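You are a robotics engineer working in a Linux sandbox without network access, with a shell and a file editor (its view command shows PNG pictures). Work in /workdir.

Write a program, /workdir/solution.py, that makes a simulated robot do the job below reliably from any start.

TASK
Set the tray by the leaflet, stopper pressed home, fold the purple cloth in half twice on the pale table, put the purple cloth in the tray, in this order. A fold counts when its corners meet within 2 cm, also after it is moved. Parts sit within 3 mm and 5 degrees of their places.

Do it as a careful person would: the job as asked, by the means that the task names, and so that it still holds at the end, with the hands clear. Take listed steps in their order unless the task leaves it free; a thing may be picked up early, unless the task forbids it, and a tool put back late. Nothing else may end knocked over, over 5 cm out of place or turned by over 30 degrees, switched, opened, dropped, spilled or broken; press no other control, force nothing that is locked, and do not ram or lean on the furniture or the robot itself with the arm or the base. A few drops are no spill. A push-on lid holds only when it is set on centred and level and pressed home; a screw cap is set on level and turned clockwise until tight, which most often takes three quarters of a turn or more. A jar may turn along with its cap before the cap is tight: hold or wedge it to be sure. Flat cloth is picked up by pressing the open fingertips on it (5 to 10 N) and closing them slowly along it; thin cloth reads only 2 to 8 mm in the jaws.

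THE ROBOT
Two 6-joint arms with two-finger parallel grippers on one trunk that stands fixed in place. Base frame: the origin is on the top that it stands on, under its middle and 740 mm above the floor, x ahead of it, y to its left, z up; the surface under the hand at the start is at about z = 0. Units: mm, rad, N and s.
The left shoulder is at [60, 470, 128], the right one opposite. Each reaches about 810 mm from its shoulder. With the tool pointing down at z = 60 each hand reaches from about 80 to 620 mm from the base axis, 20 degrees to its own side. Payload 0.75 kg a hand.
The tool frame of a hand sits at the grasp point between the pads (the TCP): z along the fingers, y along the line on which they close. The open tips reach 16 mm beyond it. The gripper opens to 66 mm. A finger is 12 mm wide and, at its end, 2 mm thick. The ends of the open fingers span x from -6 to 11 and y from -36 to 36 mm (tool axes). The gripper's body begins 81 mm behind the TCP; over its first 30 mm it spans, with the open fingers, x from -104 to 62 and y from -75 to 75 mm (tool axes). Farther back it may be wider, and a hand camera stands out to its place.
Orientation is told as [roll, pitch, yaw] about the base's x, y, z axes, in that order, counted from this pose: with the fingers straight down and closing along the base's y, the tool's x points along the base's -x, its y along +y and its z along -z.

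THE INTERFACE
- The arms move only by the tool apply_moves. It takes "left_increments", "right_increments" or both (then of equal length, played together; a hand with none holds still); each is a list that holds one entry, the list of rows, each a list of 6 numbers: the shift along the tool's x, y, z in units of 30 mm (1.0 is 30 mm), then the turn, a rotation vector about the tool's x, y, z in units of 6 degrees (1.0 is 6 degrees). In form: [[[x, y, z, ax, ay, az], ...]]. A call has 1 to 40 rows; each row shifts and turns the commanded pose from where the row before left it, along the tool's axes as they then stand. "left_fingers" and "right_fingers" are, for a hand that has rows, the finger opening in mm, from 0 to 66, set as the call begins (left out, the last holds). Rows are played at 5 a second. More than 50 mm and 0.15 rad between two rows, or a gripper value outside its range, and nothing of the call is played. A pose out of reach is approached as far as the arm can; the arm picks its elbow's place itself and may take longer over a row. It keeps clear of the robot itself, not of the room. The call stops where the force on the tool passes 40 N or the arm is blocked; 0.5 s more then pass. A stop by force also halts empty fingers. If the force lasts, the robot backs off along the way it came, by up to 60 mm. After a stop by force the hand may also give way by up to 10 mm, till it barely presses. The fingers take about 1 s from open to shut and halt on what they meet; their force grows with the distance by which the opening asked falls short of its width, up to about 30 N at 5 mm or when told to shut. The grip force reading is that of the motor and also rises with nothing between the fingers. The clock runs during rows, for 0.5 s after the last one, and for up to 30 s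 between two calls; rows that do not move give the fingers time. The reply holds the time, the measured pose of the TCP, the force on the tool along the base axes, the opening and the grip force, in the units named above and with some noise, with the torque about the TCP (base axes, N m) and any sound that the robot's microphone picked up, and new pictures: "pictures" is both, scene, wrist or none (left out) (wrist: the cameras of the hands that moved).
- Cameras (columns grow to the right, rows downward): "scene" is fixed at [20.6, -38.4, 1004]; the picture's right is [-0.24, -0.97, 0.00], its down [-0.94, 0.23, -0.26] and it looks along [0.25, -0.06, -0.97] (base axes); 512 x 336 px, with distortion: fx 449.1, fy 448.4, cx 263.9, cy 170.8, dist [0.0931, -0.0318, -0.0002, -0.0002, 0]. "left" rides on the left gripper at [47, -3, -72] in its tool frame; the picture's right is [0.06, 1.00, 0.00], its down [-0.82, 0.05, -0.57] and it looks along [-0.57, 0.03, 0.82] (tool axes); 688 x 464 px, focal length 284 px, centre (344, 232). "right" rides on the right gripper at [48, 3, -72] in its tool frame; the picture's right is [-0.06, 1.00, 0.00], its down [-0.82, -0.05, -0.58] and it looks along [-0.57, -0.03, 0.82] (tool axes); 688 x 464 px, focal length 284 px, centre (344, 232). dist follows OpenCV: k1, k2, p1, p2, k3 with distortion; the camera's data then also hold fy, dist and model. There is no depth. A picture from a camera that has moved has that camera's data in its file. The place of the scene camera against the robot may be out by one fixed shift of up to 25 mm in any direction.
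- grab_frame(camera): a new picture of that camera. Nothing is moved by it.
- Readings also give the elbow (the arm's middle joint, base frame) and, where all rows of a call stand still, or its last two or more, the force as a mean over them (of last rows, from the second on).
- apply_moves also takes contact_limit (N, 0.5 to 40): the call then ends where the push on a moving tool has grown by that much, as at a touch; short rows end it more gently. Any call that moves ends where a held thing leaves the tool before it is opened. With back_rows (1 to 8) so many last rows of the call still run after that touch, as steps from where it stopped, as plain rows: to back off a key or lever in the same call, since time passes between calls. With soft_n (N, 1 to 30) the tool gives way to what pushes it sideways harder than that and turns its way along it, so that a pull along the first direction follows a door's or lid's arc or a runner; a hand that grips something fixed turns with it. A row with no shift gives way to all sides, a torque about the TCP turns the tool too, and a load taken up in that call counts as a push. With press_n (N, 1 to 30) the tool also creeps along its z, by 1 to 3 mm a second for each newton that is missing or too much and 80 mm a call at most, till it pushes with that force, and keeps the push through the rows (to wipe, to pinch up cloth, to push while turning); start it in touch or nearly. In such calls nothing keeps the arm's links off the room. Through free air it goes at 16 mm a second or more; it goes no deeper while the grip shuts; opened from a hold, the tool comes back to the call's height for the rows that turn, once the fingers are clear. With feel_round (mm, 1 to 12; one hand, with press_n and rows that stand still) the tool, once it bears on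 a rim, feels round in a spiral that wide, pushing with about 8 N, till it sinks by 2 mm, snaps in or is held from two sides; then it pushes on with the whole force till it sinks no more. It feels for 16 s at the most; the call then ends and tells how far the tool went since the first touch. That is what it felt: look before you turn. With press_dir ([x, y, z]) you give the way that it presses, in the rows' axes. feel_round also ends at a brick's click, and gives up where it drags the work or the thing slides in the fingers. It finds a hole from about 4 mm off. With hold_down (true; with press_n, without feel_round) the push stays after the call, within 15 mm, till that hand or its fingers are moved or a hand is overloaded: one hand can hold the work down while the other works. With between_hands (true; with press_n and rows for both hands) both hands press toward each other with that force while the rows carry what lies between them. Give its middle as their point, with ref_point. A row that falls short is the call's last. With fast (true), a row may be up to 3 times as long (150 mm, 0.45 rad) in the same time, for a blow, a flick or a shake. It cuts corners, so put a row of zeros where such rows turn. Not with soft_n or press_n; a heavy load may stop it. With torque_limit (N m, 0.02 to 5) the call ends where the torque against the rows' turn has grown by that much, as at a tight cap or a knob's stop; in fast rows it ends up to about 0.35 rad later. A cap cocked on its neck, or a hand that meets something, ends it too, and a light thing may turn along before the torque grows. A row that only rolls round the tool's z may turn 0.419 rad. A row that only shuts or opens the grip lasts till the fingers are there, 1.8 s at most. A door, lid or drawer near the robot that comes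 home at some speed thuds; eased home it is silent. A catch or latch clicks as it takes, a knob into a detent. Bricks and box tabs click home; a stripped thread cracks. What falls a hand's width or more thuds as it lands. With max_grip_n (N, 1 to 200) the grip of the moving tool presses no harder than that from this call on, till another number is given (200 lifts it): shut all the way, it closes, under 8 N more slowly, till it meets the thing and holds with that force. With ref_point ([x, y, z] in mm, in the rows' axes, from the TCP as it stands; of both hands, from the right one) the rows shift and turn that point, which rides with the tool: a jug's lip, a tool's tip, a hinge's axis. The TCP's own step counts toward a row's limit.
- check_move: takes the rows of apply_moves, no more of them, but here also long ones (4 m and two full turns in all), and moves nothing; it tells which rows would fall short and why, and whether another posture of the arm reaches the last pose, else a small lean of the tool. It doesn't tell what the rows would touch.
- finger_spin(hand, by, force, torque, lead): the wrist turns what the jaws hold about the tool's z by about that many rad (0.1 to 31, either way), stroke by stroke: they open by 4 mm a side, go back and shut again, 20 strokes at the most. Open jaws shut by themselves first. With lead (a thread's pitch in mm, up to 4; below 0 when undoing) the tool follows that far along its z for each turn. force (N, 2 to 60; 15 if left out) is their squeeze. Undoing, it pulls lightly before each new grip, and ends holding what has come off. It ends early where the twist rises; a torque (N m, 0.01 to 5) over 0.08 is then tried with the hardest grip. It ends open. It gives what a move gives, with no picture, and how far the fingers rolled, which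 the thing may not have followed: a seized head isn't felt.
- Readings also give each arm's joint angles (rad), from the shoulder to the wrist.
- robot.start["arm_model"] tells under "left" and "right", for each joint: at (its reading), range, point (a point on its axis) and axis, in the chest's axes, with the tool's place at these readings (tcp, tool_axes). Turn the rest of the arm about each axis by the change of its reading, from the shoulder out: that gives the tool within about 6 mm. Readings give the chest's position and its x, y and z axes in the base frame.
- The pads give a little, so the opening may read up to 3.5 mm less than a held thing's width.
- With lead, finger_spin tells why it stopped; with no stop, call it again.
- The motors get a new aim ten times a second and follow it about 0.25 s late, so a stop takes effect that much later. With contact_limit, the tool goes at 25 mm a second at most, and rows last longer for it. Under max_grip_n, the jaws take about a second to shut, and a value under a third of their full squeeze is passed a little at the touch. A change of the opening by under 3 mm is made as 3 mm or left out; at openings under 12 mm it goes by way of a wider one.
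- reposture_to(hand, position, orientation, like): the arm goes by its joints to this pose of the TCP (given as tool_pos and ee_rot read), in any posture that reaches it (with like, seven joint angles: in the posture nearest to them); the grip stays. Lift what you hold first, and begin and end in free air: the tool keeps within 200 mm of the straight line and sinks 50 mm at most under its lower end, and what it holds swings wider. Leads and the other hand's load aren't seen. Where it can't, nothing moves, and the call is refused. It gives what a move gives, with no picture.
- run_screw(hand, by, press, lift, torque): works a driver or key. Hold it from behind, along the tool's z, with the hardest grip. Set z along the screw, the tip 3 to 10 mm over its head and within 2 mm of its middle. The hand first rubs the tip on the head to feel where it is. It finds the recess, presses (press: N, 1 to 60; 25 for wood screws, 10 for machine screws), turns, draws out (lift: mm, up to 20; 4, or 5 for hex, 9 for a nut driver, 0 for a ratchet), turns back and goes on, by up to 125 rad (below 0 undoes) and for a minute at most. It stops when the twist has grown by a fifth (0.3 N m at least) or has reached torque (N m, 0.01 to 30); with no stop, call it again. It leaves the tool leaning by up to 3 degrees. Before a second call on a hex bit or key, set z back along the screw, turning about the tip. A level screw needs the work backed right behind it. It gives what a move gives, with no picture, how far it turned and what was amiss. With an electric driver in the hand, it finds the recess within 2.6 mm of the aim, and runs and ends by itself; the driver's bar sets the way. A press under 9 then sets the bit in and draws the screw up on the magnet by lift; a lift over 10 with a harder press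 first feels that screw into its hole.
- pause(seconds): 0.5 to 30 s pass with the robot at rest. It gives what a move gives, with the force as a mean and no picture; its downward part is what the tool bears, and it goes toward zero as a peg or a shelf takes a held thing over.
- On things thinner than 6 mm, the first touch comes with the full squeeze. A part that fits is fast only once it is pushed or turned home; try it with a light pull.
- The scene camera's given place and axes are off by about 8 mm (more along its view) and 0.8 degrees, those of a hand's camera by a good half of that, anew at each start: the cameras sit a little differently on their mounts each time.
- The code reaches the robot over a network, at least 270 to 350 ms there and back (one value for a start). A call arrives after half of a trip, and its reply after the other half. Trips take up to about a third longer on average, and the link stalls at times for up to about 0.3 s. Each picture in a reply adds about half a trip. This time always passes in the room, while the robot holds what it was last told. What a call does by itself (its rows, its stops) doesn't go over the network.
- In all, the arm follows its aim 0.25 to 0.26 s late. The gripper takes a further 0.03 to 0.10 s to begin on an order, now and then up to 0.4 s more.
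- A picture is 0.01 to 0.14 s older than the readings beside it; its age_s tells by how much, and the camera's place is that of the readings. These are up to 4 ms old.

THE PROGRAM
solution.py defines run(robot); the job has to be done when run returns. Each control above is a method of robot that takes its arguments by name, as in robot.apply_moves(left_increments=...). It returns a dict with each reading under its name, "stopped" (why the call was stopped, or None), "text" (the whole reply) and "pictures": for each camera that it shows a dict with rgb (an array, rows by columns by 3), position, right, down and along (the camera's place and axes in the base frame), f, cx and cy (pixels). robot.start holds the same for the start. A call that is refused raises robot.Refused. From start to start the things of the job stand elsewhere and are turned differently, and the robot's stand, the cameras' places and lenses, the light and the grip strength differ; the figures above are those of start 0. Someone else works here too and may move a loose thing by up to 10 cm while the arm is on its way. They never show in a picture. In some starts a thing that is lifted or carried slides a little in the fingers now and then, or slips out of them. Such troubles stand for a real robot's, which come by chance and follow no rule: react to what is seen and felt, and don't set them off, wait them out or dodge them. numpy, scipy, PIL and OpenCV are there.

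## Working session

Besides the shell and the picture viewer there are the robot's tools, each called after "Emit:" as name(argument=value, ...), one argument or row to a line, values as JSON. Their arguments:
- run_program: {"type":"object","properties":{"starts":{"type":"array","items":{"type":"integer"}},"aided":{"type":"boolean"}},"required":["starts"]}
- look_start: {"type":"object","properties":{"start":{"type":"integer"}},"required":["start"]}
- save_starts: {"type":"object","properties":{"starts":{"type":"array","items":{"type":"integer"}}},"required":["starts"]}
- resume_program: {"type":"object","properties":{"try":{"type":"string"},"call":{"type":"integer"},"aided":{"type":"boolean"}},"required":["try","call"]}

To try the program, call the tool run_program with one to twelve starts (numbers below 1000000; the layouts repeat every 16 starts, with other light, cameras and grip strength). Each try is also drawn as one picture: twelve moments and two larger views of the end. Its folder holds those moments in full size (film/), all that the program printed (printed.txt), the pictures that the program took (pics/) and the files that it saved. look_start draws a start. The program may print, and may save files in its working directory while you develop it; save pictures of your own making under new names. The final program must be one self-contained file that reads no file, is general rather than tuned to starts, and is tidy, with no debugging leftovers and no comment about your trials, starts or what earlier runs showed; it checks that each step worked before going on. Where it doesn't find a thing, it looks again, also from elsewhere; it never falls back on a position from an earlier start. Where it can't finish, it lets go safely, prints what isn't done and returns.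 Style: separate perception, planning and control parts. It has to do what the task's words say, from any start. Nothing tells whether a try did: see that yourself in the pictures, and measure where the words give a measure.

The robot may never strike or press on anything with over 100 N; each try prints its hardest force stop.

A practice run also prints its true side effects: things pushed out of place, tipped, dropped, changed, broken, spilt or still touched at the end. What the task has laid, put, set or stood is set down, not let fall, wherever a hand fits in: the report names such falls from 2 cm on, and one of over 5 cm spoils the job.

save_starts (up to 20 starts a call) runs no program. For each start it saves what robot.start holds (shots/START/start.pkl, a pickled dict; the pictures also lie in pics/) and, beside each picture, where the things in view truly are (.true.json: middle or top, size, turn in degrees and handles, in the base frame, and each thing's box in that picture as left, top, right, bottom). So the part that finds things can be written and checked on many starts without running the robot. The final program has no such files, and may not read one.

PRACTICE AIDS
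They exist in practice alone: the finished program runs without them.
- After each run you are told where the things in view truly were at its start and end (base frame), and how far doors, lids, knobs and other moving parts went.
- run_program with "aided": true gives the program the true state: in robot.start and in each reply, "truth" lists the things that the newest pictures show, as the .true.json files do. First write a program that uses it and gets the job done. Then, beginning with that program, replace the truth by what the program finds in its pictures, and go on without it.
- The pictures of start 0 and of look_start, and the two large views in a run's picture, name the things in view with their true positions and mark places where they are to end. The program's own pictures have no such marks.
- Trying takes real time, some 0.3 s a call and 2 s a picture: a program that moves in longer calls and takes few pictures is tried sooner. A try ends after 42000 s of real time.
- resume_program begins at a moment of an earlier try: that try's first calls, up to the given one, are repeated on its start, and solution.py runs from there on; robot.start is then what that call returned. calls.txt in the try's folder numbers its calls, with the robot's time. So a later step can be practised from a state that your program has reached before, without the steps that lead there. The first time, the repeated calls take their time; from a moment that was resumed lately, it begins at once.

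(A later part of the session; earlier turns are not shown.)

```bash
cd /workdir; cat src/30_cloth_seeing.py src/45_cloth_planning.py
```

```text
# =============================================================================
# Perception: the cloth
# =============================================================================

CLOTH = 290.0       # the cloth's side
FLAP = 48.0         # the strip that is doubled over while the cloth hangs open between the hands
QUADRANTS = np.array([(1, 1), (-1, 1), (-1, -1), (1, -1)])


def grown(mask, radius):
    return ndimage.distance_transform_edt(~mask) <= radius if mask.any() else mask


def largest_patch(mask):
    labels, count = ndimage.label(mask)
    if not count:
        return mask
    return ndimage.binary_fill_holes(labels == np.argmax(np.bincount(labels.ravel())[1:]) + 1)


def cloth_pixels(view, dark_ground=False):
    """Masks of the purple cloth with its white stripes, and of bare wood."""
    red, blue, light = view.tints
    clear = view.clear
    purple = ndimage.binary_opening((blue > 0.24) & (red > -0.12) & (light > 45) & clear,
                                    iterations=2)
    cloth = grown(purple, 12) & (blue > 0.0) & (red > -0.15) & clear
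    if dark_ground and purple.any():
        cloth &= light > np.where(purple, 0.4, 0.6) * np.median(light[purple])
    cloth = ndimage.binary_propagation(purple & cloth, mask=ndimage.binary_opening(cloth))
    return cloth, clear & ~cloth & (dark_ground | (blue < -0.04) & (red > 0.04) & (light > 50))


def shirt_pixels(view):
    red, blue, light = view.tints
    yellow = ndimage.binary_opening((blue < -0.45) & (red < -0.55 * blue) & (light > 30), iterations=3)
    return grown(yellow, 8)


class Heap:
    """The space that a heap of cloth may take up: a mound over the footprint that the views show."""

    STEP = 8.0

    def __init__(self, views, masks, area, height, smoothing):
        xs, ys = np.arange(*area[:2], self.STEP), np.arange(*area[2:], self.STEP)
        spots = lattice(xs, ys)
        base = (vote(views, masks, at_level(spots, 3.0)) > 0.65).reshape(len(xs), len(ys))
        base = largest_patch(~grown(~grown(largest_patch(base), smoothing), smoothing))
        tops = np.minimum(10 + 1.3 * self.STEP * ndimage.distance_transform_edt(base), height) * base
        self.base = spots[base.ravel()]
        self.tree = cKDTree(np.concatenate([at_level(spots[tops.ravel() > z], z)
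                                            for z in np.arange(3.0, height, self.STEP)]))

    def distance(self, points):
        return np.minimum(self.tree.query(points, distance_upper_bound=150)[0], 150) - self.STEP / 2


@dataclass
class Corner:
    """The place where two hems meet at a right angle, or would if the tip were not curled."""
    point: np.ndarray
    bisector: float

    def hem(self, toward):
        """The headings along the hem that runs more toward a direction, and from it into the cloth."""
        side = np.sign(wrap(toward - self.bisector))
        return self.bisector + side * np.pi / 4, self.bisector - side * np.pi / 4


class TopView:
    """The cloth's outline on the table at one pixel per mm, carved from several views."""

    CORNER, SIZE = np.array([0.0, -520.0]), (600, 940)

    def __init__(self, views, level=1.5, dark_ground=False):
        grid = np.stack([*np.meshgrid(*map(np.arange, self.SIZE), indexing="ij")], -1) + self.CORNER
        grid = np.concatenate([grid, np.full(self.SIZE + (1,), level)], -1)
        cloth, bare = np.zeros(self.SIZE, np.float32), np.zeros(self.SIZE, np.float32)
        self.rgb, sharpest = np.zeros(self.SIZE + (3,), np.uint8), np.zeros(self.SIZE)
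        for view in views:
            pixels = view.project(grid).astype(np.float32)
            masks = np.dstack([*cloth_pixels(view, dark_ground), view.clear]).astype(np.float32)
            masks = cv2.remap(masks, pixels, None, cv2.INTER_LINEAR)
            weight = (view.camera.p[2] / np.sum((grid - view.camera.p) ** 2, -1) * 300) ** 2
            cloth += weight * masks[..., 0]
            bare += weight * masks[..., 1]
            better = weight * (masks[..., 2] > 0.99) > sharpest
            self.rgb[better] = cv2.remap(view.rgb, pixels, None, cv2.INTER_LINEAR)[better]
            sharpest[better] = weight[better]
        self.bare = bare > 0.6 * cloth + 1e-3
        self.cloth = largest_patch(ndimage.binary_opening((cloth > 0.01) & ~self.bare))
        self.depth = (ndimage.distance_transform_edt(self.cloth)
                      - ndimage.distance_transform_edt(~self.cloth))
        contours = cv2.findContours(self.cloth.astype(np.uint8), cv2.RETR_EXTERNAL,
                                    cv2.CHAIN_APPROX_NONE)[0]
        if not contours:
            raise Setback("the cloth cannot be seen")
        self.outline = max(contours, key=len)[:, 0, ::-1] + self.CORNER

    def sample(self, image, points):
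        return ndimage.map_coordinates(image, (np.asarray(points, float) - self.CORNER).T, order=1)

    def gap(self, point):
        """How far a point lies outside the cloth."""
        return -self.sample(self.depth, [point])[0]

    @cached_property
    def spots(self):
        return np.argwhere(self.cloth) + self.CORNER

    def agrees_with(self, earlier):
        """Whether the cloth still lies where an earlier view has shown it."""
        changed = self.bare & (earlier.depth > 7) | self.cloth & (earlier.depth < -9)
        say("changed", changed.sum())  #D
        return changed.sum() < 500

    def tip(self, direction, near=None, radius=45):
        """The outline's farthest point in a direction, if need be of those near a place."""
        points = self.outline
        if near is not None:
            points = points[np.linalg.norm(points - near, axis=1) < radius]
        if not len(points):
            raise Setback("the cloth is not where it should be")
        reach = points @ unit(direction)
        return points[reach > reach.max() - 1.0].mean(0)

    def far_tip(self, origin, toward):
        """The tip that lies farthest from a place toward a heading; a clean corner is preferred."""
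        tips = [self.tip(along(toward + swerve)) for swerve in (0.0, -0.5, 0.5)]
        return max(tips, key=lambda tip: dist(tip, origin) + 25 * self.is_corner(tip))

    def flank(self, root, tip):
        """Where cloth that is stretched between two corners bulges most, and the heading into it."""
        way = heading(tip - root)
        ahead, aside = along(way + np.array([0, np.pi / 2])) @ (self.outline - tip).T
        widest = np.argmax(np.abs(aside) - np.abs(ahead + 180))
        return self.outline[widest], way - np.sign(aside[widest]) * np.pi / 2

    def inward(self, point, radius=40):
        """The heading from a point of the outline into the cloth."""
        spots = self.spots - point
        return heading(spots[np.linalg.norm(spots, axis=1) < radius].mean(0))

    def is_corner(self, tip):
        """Whether the cloth fills a right angle at a tip, as a corner that is not curled does."""
        radii = np.linalg.norm(self.spots - tip, axis=1)
        angles = [np.sum((a <= radii) & (radii < b)) * 2 / (b * b - a * a) for a, b in ((12, 25), (25, 45))]
        say("angles", np.degrees(angles))  #D
        return all(80 < angle < 112 for angle in np.degrees(angles))

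    def weave(self, point, radius):
        """The heading of the stripes round a point, to which all hems run parallel or square."""
        pale = ndimage.gaussian_filter(self.rgb[..., 1] / (self.rgb[..., 2] + 1.0), 1.5)
        spots = self.spots[np.linalg.norm(self.spots - point, axis=1) < radius]
        spots = spots[self.sample(self.depth, spots) > 7]
        dx, dy = (self.sample(slope, spots) for slope in np.gradient(pale))
        return np.angle(-np.sum((dx + 1j * dy) ** 2)) / 2

    def is_striped_along(self, way, point, radius):
        return abs(wrap(self.weave(point, radius) - way, np.pi)) < np.pi / 4

    def corner(self, tip):
        """The corner at a tip of the outline."""
        inward = self.inward(tip, 60)
        bisector = inward + wrap(self.weave(tip, 80) + np.pi / 4 - inward, np.pi / 2)
        axes = along(bisector + np.array([np.pi / 4, -np.pi / 4]))
        points = self.outline[np.linalg.norm(self.outline - tip, axis=1) < 60]
        return Corner(np.percentile(points @ axes.T, 10, axis=0) @ axes, bisector)

    def edge(self, start, direction):
        """The last point of the cloth on a line from `start`."""
        line = start + np.arange(0, 260, 0.5)[:, None] * unit(direction)
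        inside = np.flatnonzero(self.sample(self.depth, line) > 0.5)
        if not len(inside):
            raise Setback("the cloth is not where it should be")
        return line[inside[-1]]

    def pinch_spot(self, target, yaw, span, margin=5.0):
        """The place nearest to `target` where both open finger tips bear on cloth."""
        offsets = lattice(np.arange(-70, 71), np.arange(-70, 71))
        spots = target + offsets[np.argsort(np.linalg.norm(offsets, axis=1))]
        for aside in (-1, 0, 1):
            foot = aside * (span / 2 + 1) * along(yaw + np.pi / 2)
            spots = spots[self.sample(self.depth, spots + foot) >= margin]
        if not len(spots):
            raise Setback("there is no place to pinch the cloth")
        return spots[0]

    def rectangle(self, size):
        """The rectangle of about a given size that runs along the most of the outline."""
        points = self.outline[::3]

        def score(rows, width):
            local = np.einsum("nmi,nji->nmj", points - rows[:, None, :2],
                              along(rows[:, 2:3] + np.array([0, np.pi / 2])))
            beyond = (np.abs(local) - rows[:, None, 3:] / 2).max(-1)
            return (np.exp(-(beyond / width) ** 2) - ramp(beyond, width, 4 * width)).mean(1)

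        shifts = np.arange(-30, 31, 10)
        rows = lattice(*(c + shifts for c in self.spots.mean(0)), np.radians(np.arange(-45, 45, 5)), size[:1], size[1:])
        best = rows[np.argmax(score(rows, 10))]
        for width in (8, 4):
            best, support = climb(lambda rows: score(rows, width), best, [3, 3, 0.02, 4, 4], 4)
        return Slab((*best[3:], 0), best[:2], best[2], support)

    def flaws(self, sheet):
        """How far the cloth falls short of a rectangle's corners, and misses points along its sides."""
        corners = np.array([sheet.point(*(sign * sheet.size[:2] / 2)) for sign in QUADRANTS])
        sides = np.linspace(corners, np.roll(corners, -1, 0), 21)[3:-3]
        return -self.sample(self.depth, corners), np.abs(self.sample(self.depth, sides.reshape(-1, 2))).reshape(-1, 4).T

    @cached_property
    def opened(self):
        """The cloth as a rectangle if it lies more or less open, with a flap at its far side; else None."""
        sheet = self.rectangle(np.array([len(self.spots) / CLOTH, CLOTH]))
        c, (l, n, r, _) = self.flaws(sheet); say("opened", sheet.centre, np.array(sheet.size[:2]), np.degrees(sheet.yaw), sheet.support, c, l[3:].max(), n.max(), r[:-3].max())  #D
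        return sheet if sheet.size[0] > 195 and abs(sheet.size[1] - CLOTH) < 18 and sheet.support > 0.4 else None

    def ears(self):
        """The near corners of the open cloth that are turned in, by their side."""
        sheet = self.opened
        corners = {hand: Corner(sheet.point(-sheet.size[0] / 2, side * sheet.size[1] / 2),
                                sheet.yaw - side * np.pi / 4) for hand, side in SIDE.items() if sheet}
        return {hand: corner for hand, corner in corners.items() if 9.5 < self.gap(corner.point) < 30}

    def hem_is_clean(self):
        """Whether the open cloth has a clean outline everywhere but at its flap."""
        corners, (left, near, right, _) = self.flaws(self.opened)
        return (corners[1:3].max() < 9.5 and max(*left[3:], *near, *right[:-3]) < 7.5
                and -9 < self.opened.size[1] - CLOTH < 12)

    def folded(self, folds):
        """The cloth as a rectangle, if it has the clean outline that so many folds give; else None.

        Layers that miss each other make a folded side too long, by half of what they miss.
        """
        halved = np.array([folds > 1, True])
        size = CLOTH / (1 + halved)
        sheet = self.rectangle(size)
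        (corners, sides), excess = self.flaws(sheet), sheet.size[:2] - size
        say("sheet", folds, sheet.centre, excess, np.degrees(sheet.yaw), sheet.support, corners, sides.max(1), spread())  #D
        clean = corners.max() < 8 and sides.max() < 5.5 and sheet.support > 0.8
        return sheet if clean and np.all((-9 < excess) & (excess < np.where(halved, 8, 12))) else None


# =============================================================================
# Planning: the cloth
# =============================================================================

TILT = 0.7          # how far the hands lean when they lay four layers, which a sharp bend would shift
TIP_INSET = 34.0    # of a pinch from the tip that it is to lift
SLOPE = 0.35        # of the ridge that rises behind a lifted pinch


def work_centre(room):
    """The middle of the free stretch of table on which the cloth is spread."""
    centres = lattice([min(275.0, room.leaflet.foot - 195)], np.arange(-140.0, 80.0, 5.0))
    points = at_level(centres[:, None] + lattice(*[np.linspace(-0.5, 0.5, 7) * CLOTH] * 2), 5)
    gaps = np.minimum(room.tray.distance(points), room.board.distance(points) + 10).min(1)
    return centres[np.argmax(np.minimum(gaps, 45) - 0.1 * np.abs(centres[:, 1]))]


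def leaning(room, arm, point, axes):
    """The tool pose with the tips at a point, swung from `axes` no more than reach and room ask."""
    best, best_gap, bearing = None, -np.inf, arm.bearing(point)
    for lean in np.arange(0.0, 1.5, 0.05):
        for toward in (bearing, bearing + np.pi, heading(-point), 0.0)[:4 if 0 < lean < 0.7 else 1]:
            pose = tips_at(point, turn(lean * at(along(toward - np.pi / 2), 0)) @ axes)
            if arm.margin(pose) > 0.11:
                gap = room.clearance(pose.apply(HAND_BODY)).min()
                if gap > 20:
                    return pose
                if gap > best_gap + 2:
                    best, best_gap = pose, gap
    if best_gap < 3:
        raise Setback(f"the {arm.name} hand cannot reach {np.round(point)}")
    return best


def pinch_pose(room, arm, xy, line, prefer=None):
    """The pose for a pinch at xy with the tool's x along a line, of the two ways round the better.

    Returns it with its yaw.
    """
    prefer = arm.bearing(xy) if prefer is None else prefer
    nearest = prefer + wrap(line - prefer, np.pi)
    level = max(room.level(xy + aside * along(line + np.pi / 2)) for aside in (-22, 0, 22))
    for yaw in (nearest, nearest - np.pi * np.sign(nearest - arm.bearing(xy))):
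        for lean in np.arange(0.0, 0.9, 0.05):
            toward = yaw + np.pi * (np.cos(yaw - arm.bearing(xy)) < 0)
            pose = tips_at(at(xy, level), hand_axes(yaw, lean, toward))
            if (min(arm.margin(pose), arm.margin(pose.shifted(70 * UP))) > 0.1
                    and room.clearance(pose.apply(HAND_BODY)).min() > 10):
                return pose, yaw
    raise Setback(f"the {arm.name} hand cannot pinch at {np.round(xy)}")


def finger_room(room, xy, line, span):
    """The room round both open tips of a pinch: on the table, on the board or in the compartment."""
    feet = xy + np.outer((-0.5, 0, 0.5), span * along(line + np.pi / 2))
    return np.maximum(room.clearance(at_level(feet, 18), board=False), -room.compartment.aside(feet)).min()


@dataclass
class FirstGrip:
    hand: str
    xy: np.ndarray
    body: float
    at_tip: bool


def first_grips(room, arms, top):
    """Places at which cloth in any state can be lifted: clean corners first, then tips, then any.

    A corner that is tucked under comes before all: spread from there, it ends up turned upward.
    """
    for hand, ear in top.ears().items():
        return [FirstGrip(hand, ear.point, ear.bisector, True)]
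    middle, choices = work_centre(room), []
    tips = [top.tip(along(angle)) for angle in np.radians(np.arange(0, 360, 15))]
    tips = [tip for k, tip in enumerate(tips) if k == 0 or dist(tip, tips[k - 1]) > 12]
    inner = top.spots[top.sample(top.depth, top.spots) > min(22, 0.8 * top.depth.max())]
    places = [(tip, top.inward(tip, 60), True) for tip in tips]
    places += [(spot, room.tray.yaw + quarter * np.pi / 2, False)
               for spot in inner[::len(inner) // 40 + 1] for quarter in (0, 1)]
    for xy, body, at_tip in places:
        hand = "left" if xy[1] > middle[1] else "right"
        spot = xy + TIP_INSET * at_tip * along(body)
        gap = finger_room(room, spot, body, 44)
        if gap < 12 + 8 * at_tip:
            continue
        try:
            pose = pinch_pose(room, arms[hand], spot, body)[0]
        except Setback:
            continue
        merit = (at_tip + 2 * (at_tip and top.is_corner(xy)) - angle_between(pose.R[:, 2], -UP)
                 - dist(spot, middle + (0, 80 * SIDE[hand])) / 300 + min(gap, 30) / 20)
        choices.append((merit, FirstGrip(hand, xy, body, at_tip)))
    return [grip for _, grip in sorted(choices, key=lambda choice: -choice[0])]


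def hem_grip(top, corner, toward):
    """The place for a flap's crease on one hem of a corner, and the heading from it into the cloth.

    None if that hem does not lie straight.
    """
    way, inward = corner.hem(toward)
    line = corner.point + (FLAP + np.arange(-20, 21, 4))[:, None] * along(way)
    say("hem", top.sample(top.depth, line), top.sample(top.depth, [corner.point]))  #D
    if np.abs(top.sample(top.depth, line)).max() > 8:
        return None
    return corner.point + FLAP * along(way), inward


def laying_path(start, end, length, height, brush=45):
    """Points for laying down what hangs `length` below the tips, from `start` to `end`.

    The hem is brushed along the table first, so that it trails and does not curl under.
    """
    way = end - start
    first = min(1 - (length - brush - height + 12) / np.linalg.norm(way), 0.5)
    shares = [0, *np.linspace(first, 1, 6)]
    heights = [length + 8, *np.linspace(length - brush, height, 6)]
    return [at(start, length + 30)] + [at(start + share * way, z) for share, z in zip(shares, heights)]


def sweeping_path(start, end, length, height):
    """Like a laying path, but arched, so that a curled hem is dragged open from its first touch on."""
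    drops = np.array([0, 0.06, 0.14, 0.24, 0.4, 0.6, 0.8, 1])
    return [at(start, length + 30)] + [at(end + (1 - drop) ** 2.6 * (start - end), length + drop * (height - length))
                                       for drop in drops]


def tilting(way, angle):
    """The turn that leans a hand toward the way in which it lays, so that its fingers trail."""
    return turn(angle * at(along(way + np.pi / 2), 0))


@dataclass
class Station:
    """A place on the way of a crease that both hands hold."""
    middle: np.ndarray
    across: float       # heading from the right hand to the left
    tilt: np.ndarray

    def tips(self, side, width):
        return self.middle + at(side * width / 2 * along(self.across), 0)


@dataclass
class Drape:
    """Both hands lift a crease by its ends, and lay what hangs from it down along a path."""
    path: list
    across: float
    tilt: float = 0.0

    @property
    def way(self):
        return heading((self.path[-1] - self.path[0])[:2])

    def stations(self, middle, across):
        """The stations on the way up from where the crease lies, and those on the way down."""
        lays = self.path[1:] + [self.path[-1] + at(18 * along(self.way), -2)]
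        lifts = [at(middle, 70), *np.linspace(at(middle, self.path[0][2] + 15), self.path[0], 7)]
        headings = across + np.linspace(-1 / 6, 1, 8).clip(0) * wrap(self.across - across)
        return ([Station(point, turned, np.eye(3)) for point, turned in zip(lifts, headings)],
                [Station(point, self.across, tilting(self.way, self.tilt * (k > 0)))
                 for k, point in enumerate(lays)])


def closed_side(room):
    """The side toward which the first fold is laid."""
    return "left" if work_centre(room)[1] > -25 else "right"


def plan_drape(room, folds):
    """How the cloth is laid that is to have so many folds.

    Open, it is laid ahead; then to one side; then ahead again.
    """
    centre, side = work_centre(room), SIDE[closed_side(room)]
    if folds == 0:
        return Drape(sweeping_path(np.array([85, centre[1]]), centre + (100, 0), CLOTH - 42, 8), np.pi / 2)
    if folds == 1:
        path = laying_path(centre - (0, 100 * side), centre + (0, 65 * side), CLOTH / 2 - 15, 8)
        return Drape(path, np.pi * (side < 0))
    return Drape(laying_path(centre - (150, 0), centre + (20, 0), CLOTH / 2 - 17, 12, 28), np.pi / 2, TILT)


def crease_ends(room, top, sheet, folds):
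    """Where the hands pinch the crease that gives so many folds; for none, that of a flap."""
    ahead = (FLAP, CLOTH / 2, sheet.size[0] / 2)[folds] - sheet.size[0] / 2
    ends = {}
    for hand, side in SIDE.items():
        outward = along(sheet.yaw + side * np.pi / 2)
        inset = 10 if folds < 2 else 8 if hand == closed_side(room) else 23
        ends[hand] = top.edge(sheet.point(ahead, 0), outward) - inset * outward
    show_top(top, "Tends", list(ends.values()))  #D
    return ends


def crease_poses(room, arms, ends):
    """Poses for pinching both ends of a crease. Hands that are close together lean apart."""
    poses = {}
    for hand, xy in ends.items():
        inward = heading(ends[OTHER[hand]] - xy)
        if dist(*ends.values()) > 235:
            poses[hand] = pinch_pose(room, arms[hand], xy, inward, inward)[0]
        else:
            twist = wrap(inward + np.pi - arms[hand].bearing(xy - (45, 0)))
            yaw = inward + np.pi - twist + np.clip(twist, -2.85, 2.85)
            poses[hand] = tips_at(at(xy, 0), hand_axes(yaw, 0.35, yaw + np.pi))
    return poses


def sloping(poses, high):
    """The poses at the ends of a crease when one end has been lifted, as though all were one piece."""
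    top, foot = (poses[hand].apply(TIPS) for hand in (high, OTHER[high]))
    slope, lifted = tilting(heading(foot - top), SLOPE), top + dist(top, foot) * np.sin(SLOPE) * UP
    return {hand: Pose(lifted + slope @ (pose.p - top), slope @ pose.R) for hand, pose in poses.items()}


def straddle(axes, pin, outward, opening, rise):
    """The pose with one finger tip at `pin` and the other `opening` farther out and `rise` higher."""
    slope = tilting(outward, -rise / opening)
    return tips_at(pin + slope @ at(opening / 2 * along(outward), 0), slope @ axes)


def scoop_pose(room, arm, edge, outward, depth, span):
    """The pose that has one finger tip `depth` within an edge and the other, a little lower, outside.

    Returns it with its yaw.
    """
    xy = edge + (span / 2 - depth) * along(outward)
    pose, yaw = pinch_pose(room, arm, xy, outward + np.pi / 2)
    return tips_at(at(xy, 1.5), turn(4 / span * at(along(outward + np.pi / 2), 0)) @ pose.R), yaw


def stowing_path(room, start, way):
    """Points for drawing the packet by its last fold over the rim, and the headings that it takes on."""
    box = room.compartment
    ends = [start, start + 70 * along(way), box.point(-220, 0), box.point(-24, 0)]
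    shares = np.linspace(0, 1, 14)[1:, None]
    curve = sum(weight * shares ** k * (1 - shares) ** (3 - k) * end
                for k, (weight, end) in enumerate(zip((1, 3, 3, 1), ends)))
    path = [at(xy, min(25 + 15 * k, 65)) for k, xy in enumerate(curve)]
    path += [at(box.point(26, 0), 30), at(box.point(52, 0), TRAY_FLOOR + 7)]
    tail, ways = start - 75 * along(way), []
    for point in path:
        ways.append(heading(point[:2] - tail))
        tail = point[:2] - 75 * along(ways[-1])
    return path, np.array(ways)
```

```bash
cd /workdir; cat src/60_control.py src/65_crew.py
```

```text
# =============================================================================
# Control: the two arms
# =============================================================================

class Arm:
    """One arm: its calibration, its latest readings and the pose it is commanded to."""

    def __init__(self, name, start):
        self.name = name
        self.chain = Chain(start["arm_model"][name], np.array(start["chest position"]))
        self.offsets = np.zeros(6)
        self.cast = (0.0, 0.0)
        self.read(start)
        picture = start["pictures"][name]
        axes = Rotation.from_matrix(np.c_[picture["right"], picture["down"], picture["along"]])
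        self.nominal_mount = self.pose.inverse() @ Pose(np.array(picture["position"], float),
                                                        axes.as_matrix())
        self.mount = self.nominal_mount
        self.drag = np.zeros(6)
        self.command = self.command_for(self.q, self.drag)
        self.goal = self.pose
        self.shut = False

    def read(self, reply):
        axes = Rotation.from_euler("xyz", reply[self.name + "_ee_rot"]).as_matrix() @ TOOL_DOWN
        q = self.chain.inverse(Pose(np.array(reply[self.name + "_tool_pos"], float), axes))
        told = np.array(reply[self.name + "_joint angles"])[Chain.JOINTS]
        self.q = q if q is not None and np.abs(q - told).max() < 0.02 else told
        self.opening = reply[self.name + "_opening"]
        self.grip = reply[self.name + "_finger_force"]
        self.force = np.array(reply.get(self.name + "_mean force",
                                        reply[self.name + "_wrist_force"]))

    @property
    def pose(self):
        return self.chain.forward(self.q + self.offsets)

    @property
    def tips(self):
        return self.pose.apply(TIPS)

    def joints_for(self, pose):
        q = self.chain.inverse(pose)
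        return None if q is None else q - self.offsets

    def margin(self, pose):
        """How far a pose is from the arm's limits and from swinging the elbow back, in rad."""
        q = self.joints_for(pose)
        if q is None:
            return -1.0
        elbow = self.chain.links(q)[2][2] - self.chain.shoulder
        outside = elbow[1] * np.sign(self.chain.shoulder[1])
        return min(self.chain.margin(q), (70 - outside) / 300, (elbow[0] + 170) / 300)

    def bearing(self, point):
        """The heading from the shoulder to a point."""
        return heading(np.asarray(point)[:2] - self.chain.shoulder[:2])

    def lag(self, q):
        """How far the joints trail their command: by the arm's weight, and by friction."""
        _, axes, points = self.chain.links(q)
        outward = np.cross(axes[1], UP)
        upper, fore = (points[2] - points[1]) @ outward, (points[4] - points[2]) @ outward
        load = (2.2 * upper + 1.3 * fore) / 1000
        return (np.array([0, -22 * load, -0.02 * fore, 0, 0, 0]) / 1000,
                np.array([2.3, 8.7 + 11 * abs(load), 7.5, 2.5, 3.3, 3.5]) / 1000)

    def command_for(self, q, drag):
        sag, friction = self.lag(q)
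        return q + sag + drag * friction

    def commands_for(self, poses):
        """Joint commands along a path, each leading by the friction that it has to overcome."""
        commands, drag, last = [], self.drag.copy(), self.q.copy()
        for pose in poses:
            q = self.joints_for(pose)
            if q is None or self.chain.margin(q) < 0.0 or self.margin(pose) < -0.05:
                raise Setback(f"the {self.name} hand cannot reach {np.round(pose.p)}")
            moves = np.abs(q - last) > 0.0007
            drag[moves], last[moves] = np.sign(q - last)[moves], q[moves]
            commands.append(self.command_for(q, drag))
        return commands

    def rows_for(self, commands):
        rows, last = [], self.chain.forward(self.command)
        for command in commands:
            pose = self.chain.forward(command)
            step = last.inverse() @ pose
            rows.append([*map(float, step.p / 30), *map(float, turn_vector(step.R) / np.radians(6))])
            last = pose
        return rows

    def rebase(self, before, played):
        """After a free move, works out from the readings where in its dead band each joint is."""
        if played:
            change = played[-1] - played[max(len(played) - 3, 0)] if len(played) > 2 else 0 * before
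            moved = self.q - before
            sliding = (np.abs(moved) > 0.0015) & (change * moved >= 0)
            sag, friction = self.lag(self.q)
            lag = (played[-1] - self.q - sag) / friction
            self.drag = np.where(sliding, np.sign(moved), np.clip(lag, -1, 1))
        else:
            self.drag = np.zeros(6)
        self.command = self.command_for(self.q, self.drag)

    def view(self, picture):
        centre = np.array([picture["cx"], picture["cy"]]) - 0.5
        return View(self.name, picture["rgb"], picture["f"], centre, self.pose @ self.mount,
                    self.pose, self.q, self.opening, self.cast)

    def corrected(self, view):
        """An earlier view with its poses and colours by the present calibration."""
        tool = self.chain.forward(view.q + self.offsets)
        return replace(view, tool=tool, camera=tool @ self.mount, cast=self.cast)


class Rig:
    """Moves the arms along paths of true tool poses and takes their pictures."""

    MAX_ROWS = 40

    def __init__(self, robot):
        self.robot = robot
        self.arms = {hand: Arm(hand, robot.start) for hand in HANDS}
        self.reply = robot.start
        self.sounds = []

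    def _sample(self, paths, step):
        """Cuts the hands' paths into rows that are played together."""
        poses = {hand: [] for hand in paths}
        last = {hand: self.arms[hand].pose for hand in paths}
        for k in range(max(map(len, paths.values()))):
            goals = {hand: path[min(k, len(path) - 1)] for hand, path in paths.items()}
            count = int(np.ceil(max(
                max(dist(last[hand].p, goal.p) / step,
                    between(self.arms[hand], last[hand], goal, 1)[1] / 0.125, 0.1)
                for hand, goal in goals.items())))
            for hand, goal in goals.items():
                poses[hand] += [between(self.arms[hand], last[hand], goal, (i + 1) / count)[0]
                                for i in range(count)]
            last = goals
        return poses

    def _keep_apart(self, poses):
        """Refuses rows that would bring the hands together."""
        count = len(next(iter(poses.values())))
        tracks = [[arm.pose] + poses.get(hand, [arm.pose] * count) for hand, arm in self.arms.items()]
        gaps = [cdist(left.apply(HAND_BODY), right.apply(HAND_BODY)).min() for left, right in zip(*tracks)]
        if min(gaps) < min(12, gaps[0] - 4):
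            raise Setback("the hands would meet")

    def _within_row_limits(self, commands):
        """Splits the rows that the allowance for friction has made too long."""
        result = {hand: [self.arms[hand].command] for hand in commands}
        for row in zip(*commands.values()):
            parts = 1
            for hand, command in zip(commands, row):
                chain = self.arms[hand].chain
                step = chain.forward(result[hand][-1]).inverse() @ chain.forward(command)
                size = max(np.linalg.norm(step.p) / 48, np.linalg.norm(turn_vector(step.R)) / 0.145)
                parts = max(parts, int(np.ceil(size)))
            for hand, command in zip(commands, row):
                result[hand] += list(np.linspace(result[hand][-1], command, parts + 1)[1:])
        return {hand: list_[1:] for hand, list_ in result.items()}

    def _send(self, rows, fingers=None, **options):
        for hand in rows:
            options[hand + "_increments"] = [rows[hand]]
            if fingers and hand in fingers:
                options[hand + "_fingers"] = float(fingers[hand])
                self.arms[hand].shut = fingers[hand] == 0
        self.reply = self.robot.apply_moves(**options)
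        for arm in self.arms.values():
            arm.read(self.reply)
        self.sounds += [line for line in self.reply["text"].splitlines() if "heard" in line]
        return self.reply["stopped"] or ("out of reach" if "out of reach" in self.reply["text"]
                                         else None)

    def move(self, paths, step=35.0, rest=1, touching=False, fingers=None, **options):
        """Plays a path (a pose or a list of poses) per hand.

        A move that is meant to touch returns why it stopped, if it did; any other must not stop.
        """
        paths = {hand: path if isinstance(path, list) else [path] for hand, path in paths.items()}
        poses = self._sample(paths, step)
        self._keep_apart(poses)
        commands = {hand: self.arms[hand].commands_for(poses[hand]) for hand in poses}
        commands = {hand: list_ + list_[-1:] * rest
                    for hand, list_ in self._within_row_limits(commands).items()}
        for first in range(0, len(next(iter(commands.values()))), self.MAX_ROWS):
            part = {hand: list_[first:first + self.MAX_ROWS] for hand, list_ in commands.items()}
            before = {hand: self.arms[hand].q for hand in part}
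            stop = self._send({hand: self.arms[hand].rows_for(part[hand]) for hand in part},
                              fingers, **options)
            for hand in part:
                arm = self.arms[hand]
                arm.goal, arm.command = paths[hand][-1], part[hand][-1]
                if stop or not touching:
                    arm.rebase(before[hand], None if stop else part[hand][:len(part[hand]) - rest])
            if stop and not touching:
                raise Setback(f"a move was cut short: {stop}")
            if stop:
                return stop
        return None

    def settle(self, goals, tolerance=0.8, tries=4):
        """Nudges the hands until they are where they should be."""
        for _ in range(tries):
            off = {hand: goal for hand, goal in goals.items()
                   if dist(self.arms[hand].pose.p, goal.p) > tolerance}
            if not off:
                return
            self.move(off)

    def fingers(self, openings, rows=3, **options):
        return self._send({hand: [[0.0] * 6] * rows for hand in openings}, openings, **options)

    def press(self, hand, force, rows=15):
        """Pushes along the fingers with a force, for a few seconds."""
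        self._send({hand: [[0.0] * 6] * rows}, press_n=force)
        self.arms[hand].rebase(None, None)

    def picture(self, hand):
        """The view that came with the last reply."""
        return self.arms[hand].view(self.reply["pictures"][hand])

    def look(self, hand):
        return self.arms[hand].view(self.robot.grab_frame(camera=hand)["pictures"][hand])


# =============================================================================
# Control: looking round and travelling
# =============================================================================

# Survey poses of the left hand: x, y, z, yaw, lean and its heading. The right hand mirrors them.
SURVEY = [(340, 170, 190, -0.3, 0.45, -0.4), (240, 150, 250, -0.7, 0.25, -0.7),
          (170, 190, 240, 0.1, 0.0, 0.0), (300, 265, 240, -0.3, 0.3, -0.2),
          (290, 350, 230, -1.5, 0.0, 0.0), (400, 330, 190, -1.0, 0.3, -1.4),
          (340, 290, 240, 0.5, 0.15, -2.2), (330, 370, 220, 1.4, 0.0, 0.0),
          (320, 170, 160, 0.4, 0.45, -0.1)]
SECOND_SURVEY = [(330, 160, 175, -0.9, 0.4, -0.2), (280, 180, 200, 0.5, 0.35, -0.2),
                 (210, 150, 220, -1.3, 0.15, -1.0), (290, 230, 220, -0.9, 0.3, -0.6),
                 (380, 340, 200, -0.2, 0.1, -0.8), (360, 240, 180, -0.6, 0.4, -0.5)]


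class Crew:
    """Both arms together with what they know of the room."""

    def __init__(self, robot):
        self.rig = Rig(robot)
        self.arms = self.rig.arms
        self.room = None

    def look_round(self, poses):
        views = []
        for x, y, z, yaw, lean, toward in poses:
            self.rig.move({hand: Pose(np.array([x, side * y - 30.0, z]),
                                      hand_axes(side * yaw, lean, side * toward))
                           for hand, side in SIDE.items()},
                          fingers=dict.fromkeys(HANDS, FULL_OPEN), pictures="wrist")
            views += [self.rig.picture(hand) for hand in HANDS]
            [keep(v, "survey") for v in views[-2:]]  #D
        return views

    def calibrate(self):
        """Finds the true poses of hands and cameras, and the leaflet. Returns the views taken."""
        views = []
        for poses in (SURVEY, SECOND_SURVEY):
            views += self.look_round(poses)
            fit = Calibration(views, {hand: arm.chain for hand, arm in self.arms.items()},
                              {hand: arm.nominal_mount for hand, arm in self.arms.items()})
            good = fit.solve()
            leaflet = None if fit.points is None else Leaflet.through(fit.points)
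            say("cal", good, leaflet, len(fit.points), fit.doubt[:, 3:5].max(0) * 1000)  #D
            if good and leaflet:
                break
        if not leaflet:
            raise Unfinished("the leaflet cannot be seen")
        for hand, arm in self.arms.items():
            arm.offsets, arm.mount = fit.result(hand)
            arm.cast = colour_cast([view for view in views if view.hand == hand])
        save_cal(self.rig, "cal.pkl")  #D
        self.room = Room(leaflet)
        return [self.arms[view.hand].corrected(view) for view in views]

    def map_room(self, views):
        """Notes the tray, the board and the two heaps of cloth."""
        room = self.room
        room.tray, rings = find_tray(views)
        room.parts.update(rings)
        room.board = find_board(views)
        room.shirt = Heap(views, [shirt_pixels(view) for view in views], (40, 640, 180, 760), 125, 9)
        self.map_cloth(views)

    def map_cloth(self, views):
        self.room.cloth = Heap(views, [cloth_pixels(view)[0] for view in views], TABLE_AREA, 80, 2)

    def survey(self, thorough=False):
        """Looks at the whole table again."""
        self.park(*HANDS)
        views = self.look_round(SURVEY + SECOND_SURVEY * thorough)
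        self.map_room(views)
        return views

    def travel(self, hand, goal, held=None, opening=None, but=(), **options):
        """Takes a hand to a pose by a clear route."""
        arm = self.arms[hand]
        points = hand_points(max(arm.opening, opening or 0))
        if held:
            points, but = np.concatenate([points, held.surface()]), [held.shape, *but]
        self.rig.move({hand: route(self.room, arm, goal, points, but)}, step=35 if held else 45,
                      fingers=None if opening is None else {hand: opening}, **options)

    def park(self, *hands):
        """Takes hands out of the way, each to its own side."""
        for hand in hands:
            goal = Pose(np.array([310.0, SIDE[hand] * 430, 215]), hand_axes(-0.3 * SIDE[hand]))
            if dist(self.arms[hand].pose.p, goal.p) > 20:
                self.travel(hand, goal)

    def look(self, hand, pose, **options):
        self.travel(hand, pose, pictures="wrist", rest=2, **options)
        keep(self.rig.picture(hand), "look")  #D
        return self.rig.picture(hand)

    def inspect(self, hand, pose, **options):
        """Pictures of the spot at a pose's finger tips: from both sides, then from behind it."""
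        arm, points = self.arms[hand], hand_points(FULL_OPEN)
        stands = [Pose(pose.apply((-20, aside, -75)), pose.R) for aside in (45, -45)]
        stands = [stand for stand in stands if arm.margin(stand) > 0.05
                  and self.room.clearance(stand.apply(points)).min() > 8]
        return [self.look(hand, stand, **options) for stand in stands + [backed_off(pose, 60)]]

    def press_down(self, hand, pose, lag, deepest=9.0):
        """Lowers a hand to a pose and on until it trails by `lag`. Returns its height over the pose."""
        arm, depth = self.arms[hand], lag + 0.5
        while True:
            stop = self.rig.move({hand: pose.shifted(-depth * UP)}, step=4, touching=True)
            height = arm.pose.p[2] - pose.p[2]
            if stop or height + depth > lag or depth >= deepest:
                return height
            depth = min(lag + 1.5 - height, deepest)

    def put_everything_down(self):
        """Lowers whatever the hands hold until it bears, lets go and draws back."""
        holding = [hand for hand, arm in self.arms.items() if arm.shut and arm.opening > 0.6]
        for hand in holding:
            arm = self.arms[hand]
            while arm.tips[2] > 6:
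                goal = raised(arm, arm.pose.shifted(-min(arm.tips[2] - 3, 12) * UP), 0)
                if arm.margin(goal) < 0.02 or self.rig.move({hand: goal}, step=6, touching=True):
                    break
                if arm.pose.p[2] - goal.p[2] > 4:
                    break
            self.rig.fingers({hand: min(arm.opening + 25, FULL_OPEN)})
        for hand, arm in self.arms.items():
            if arm.tips[2] < 100:
                self.rig.move({hand: raised(arm, backed_off(arm.pose, 25), 110)}, step=15)
```

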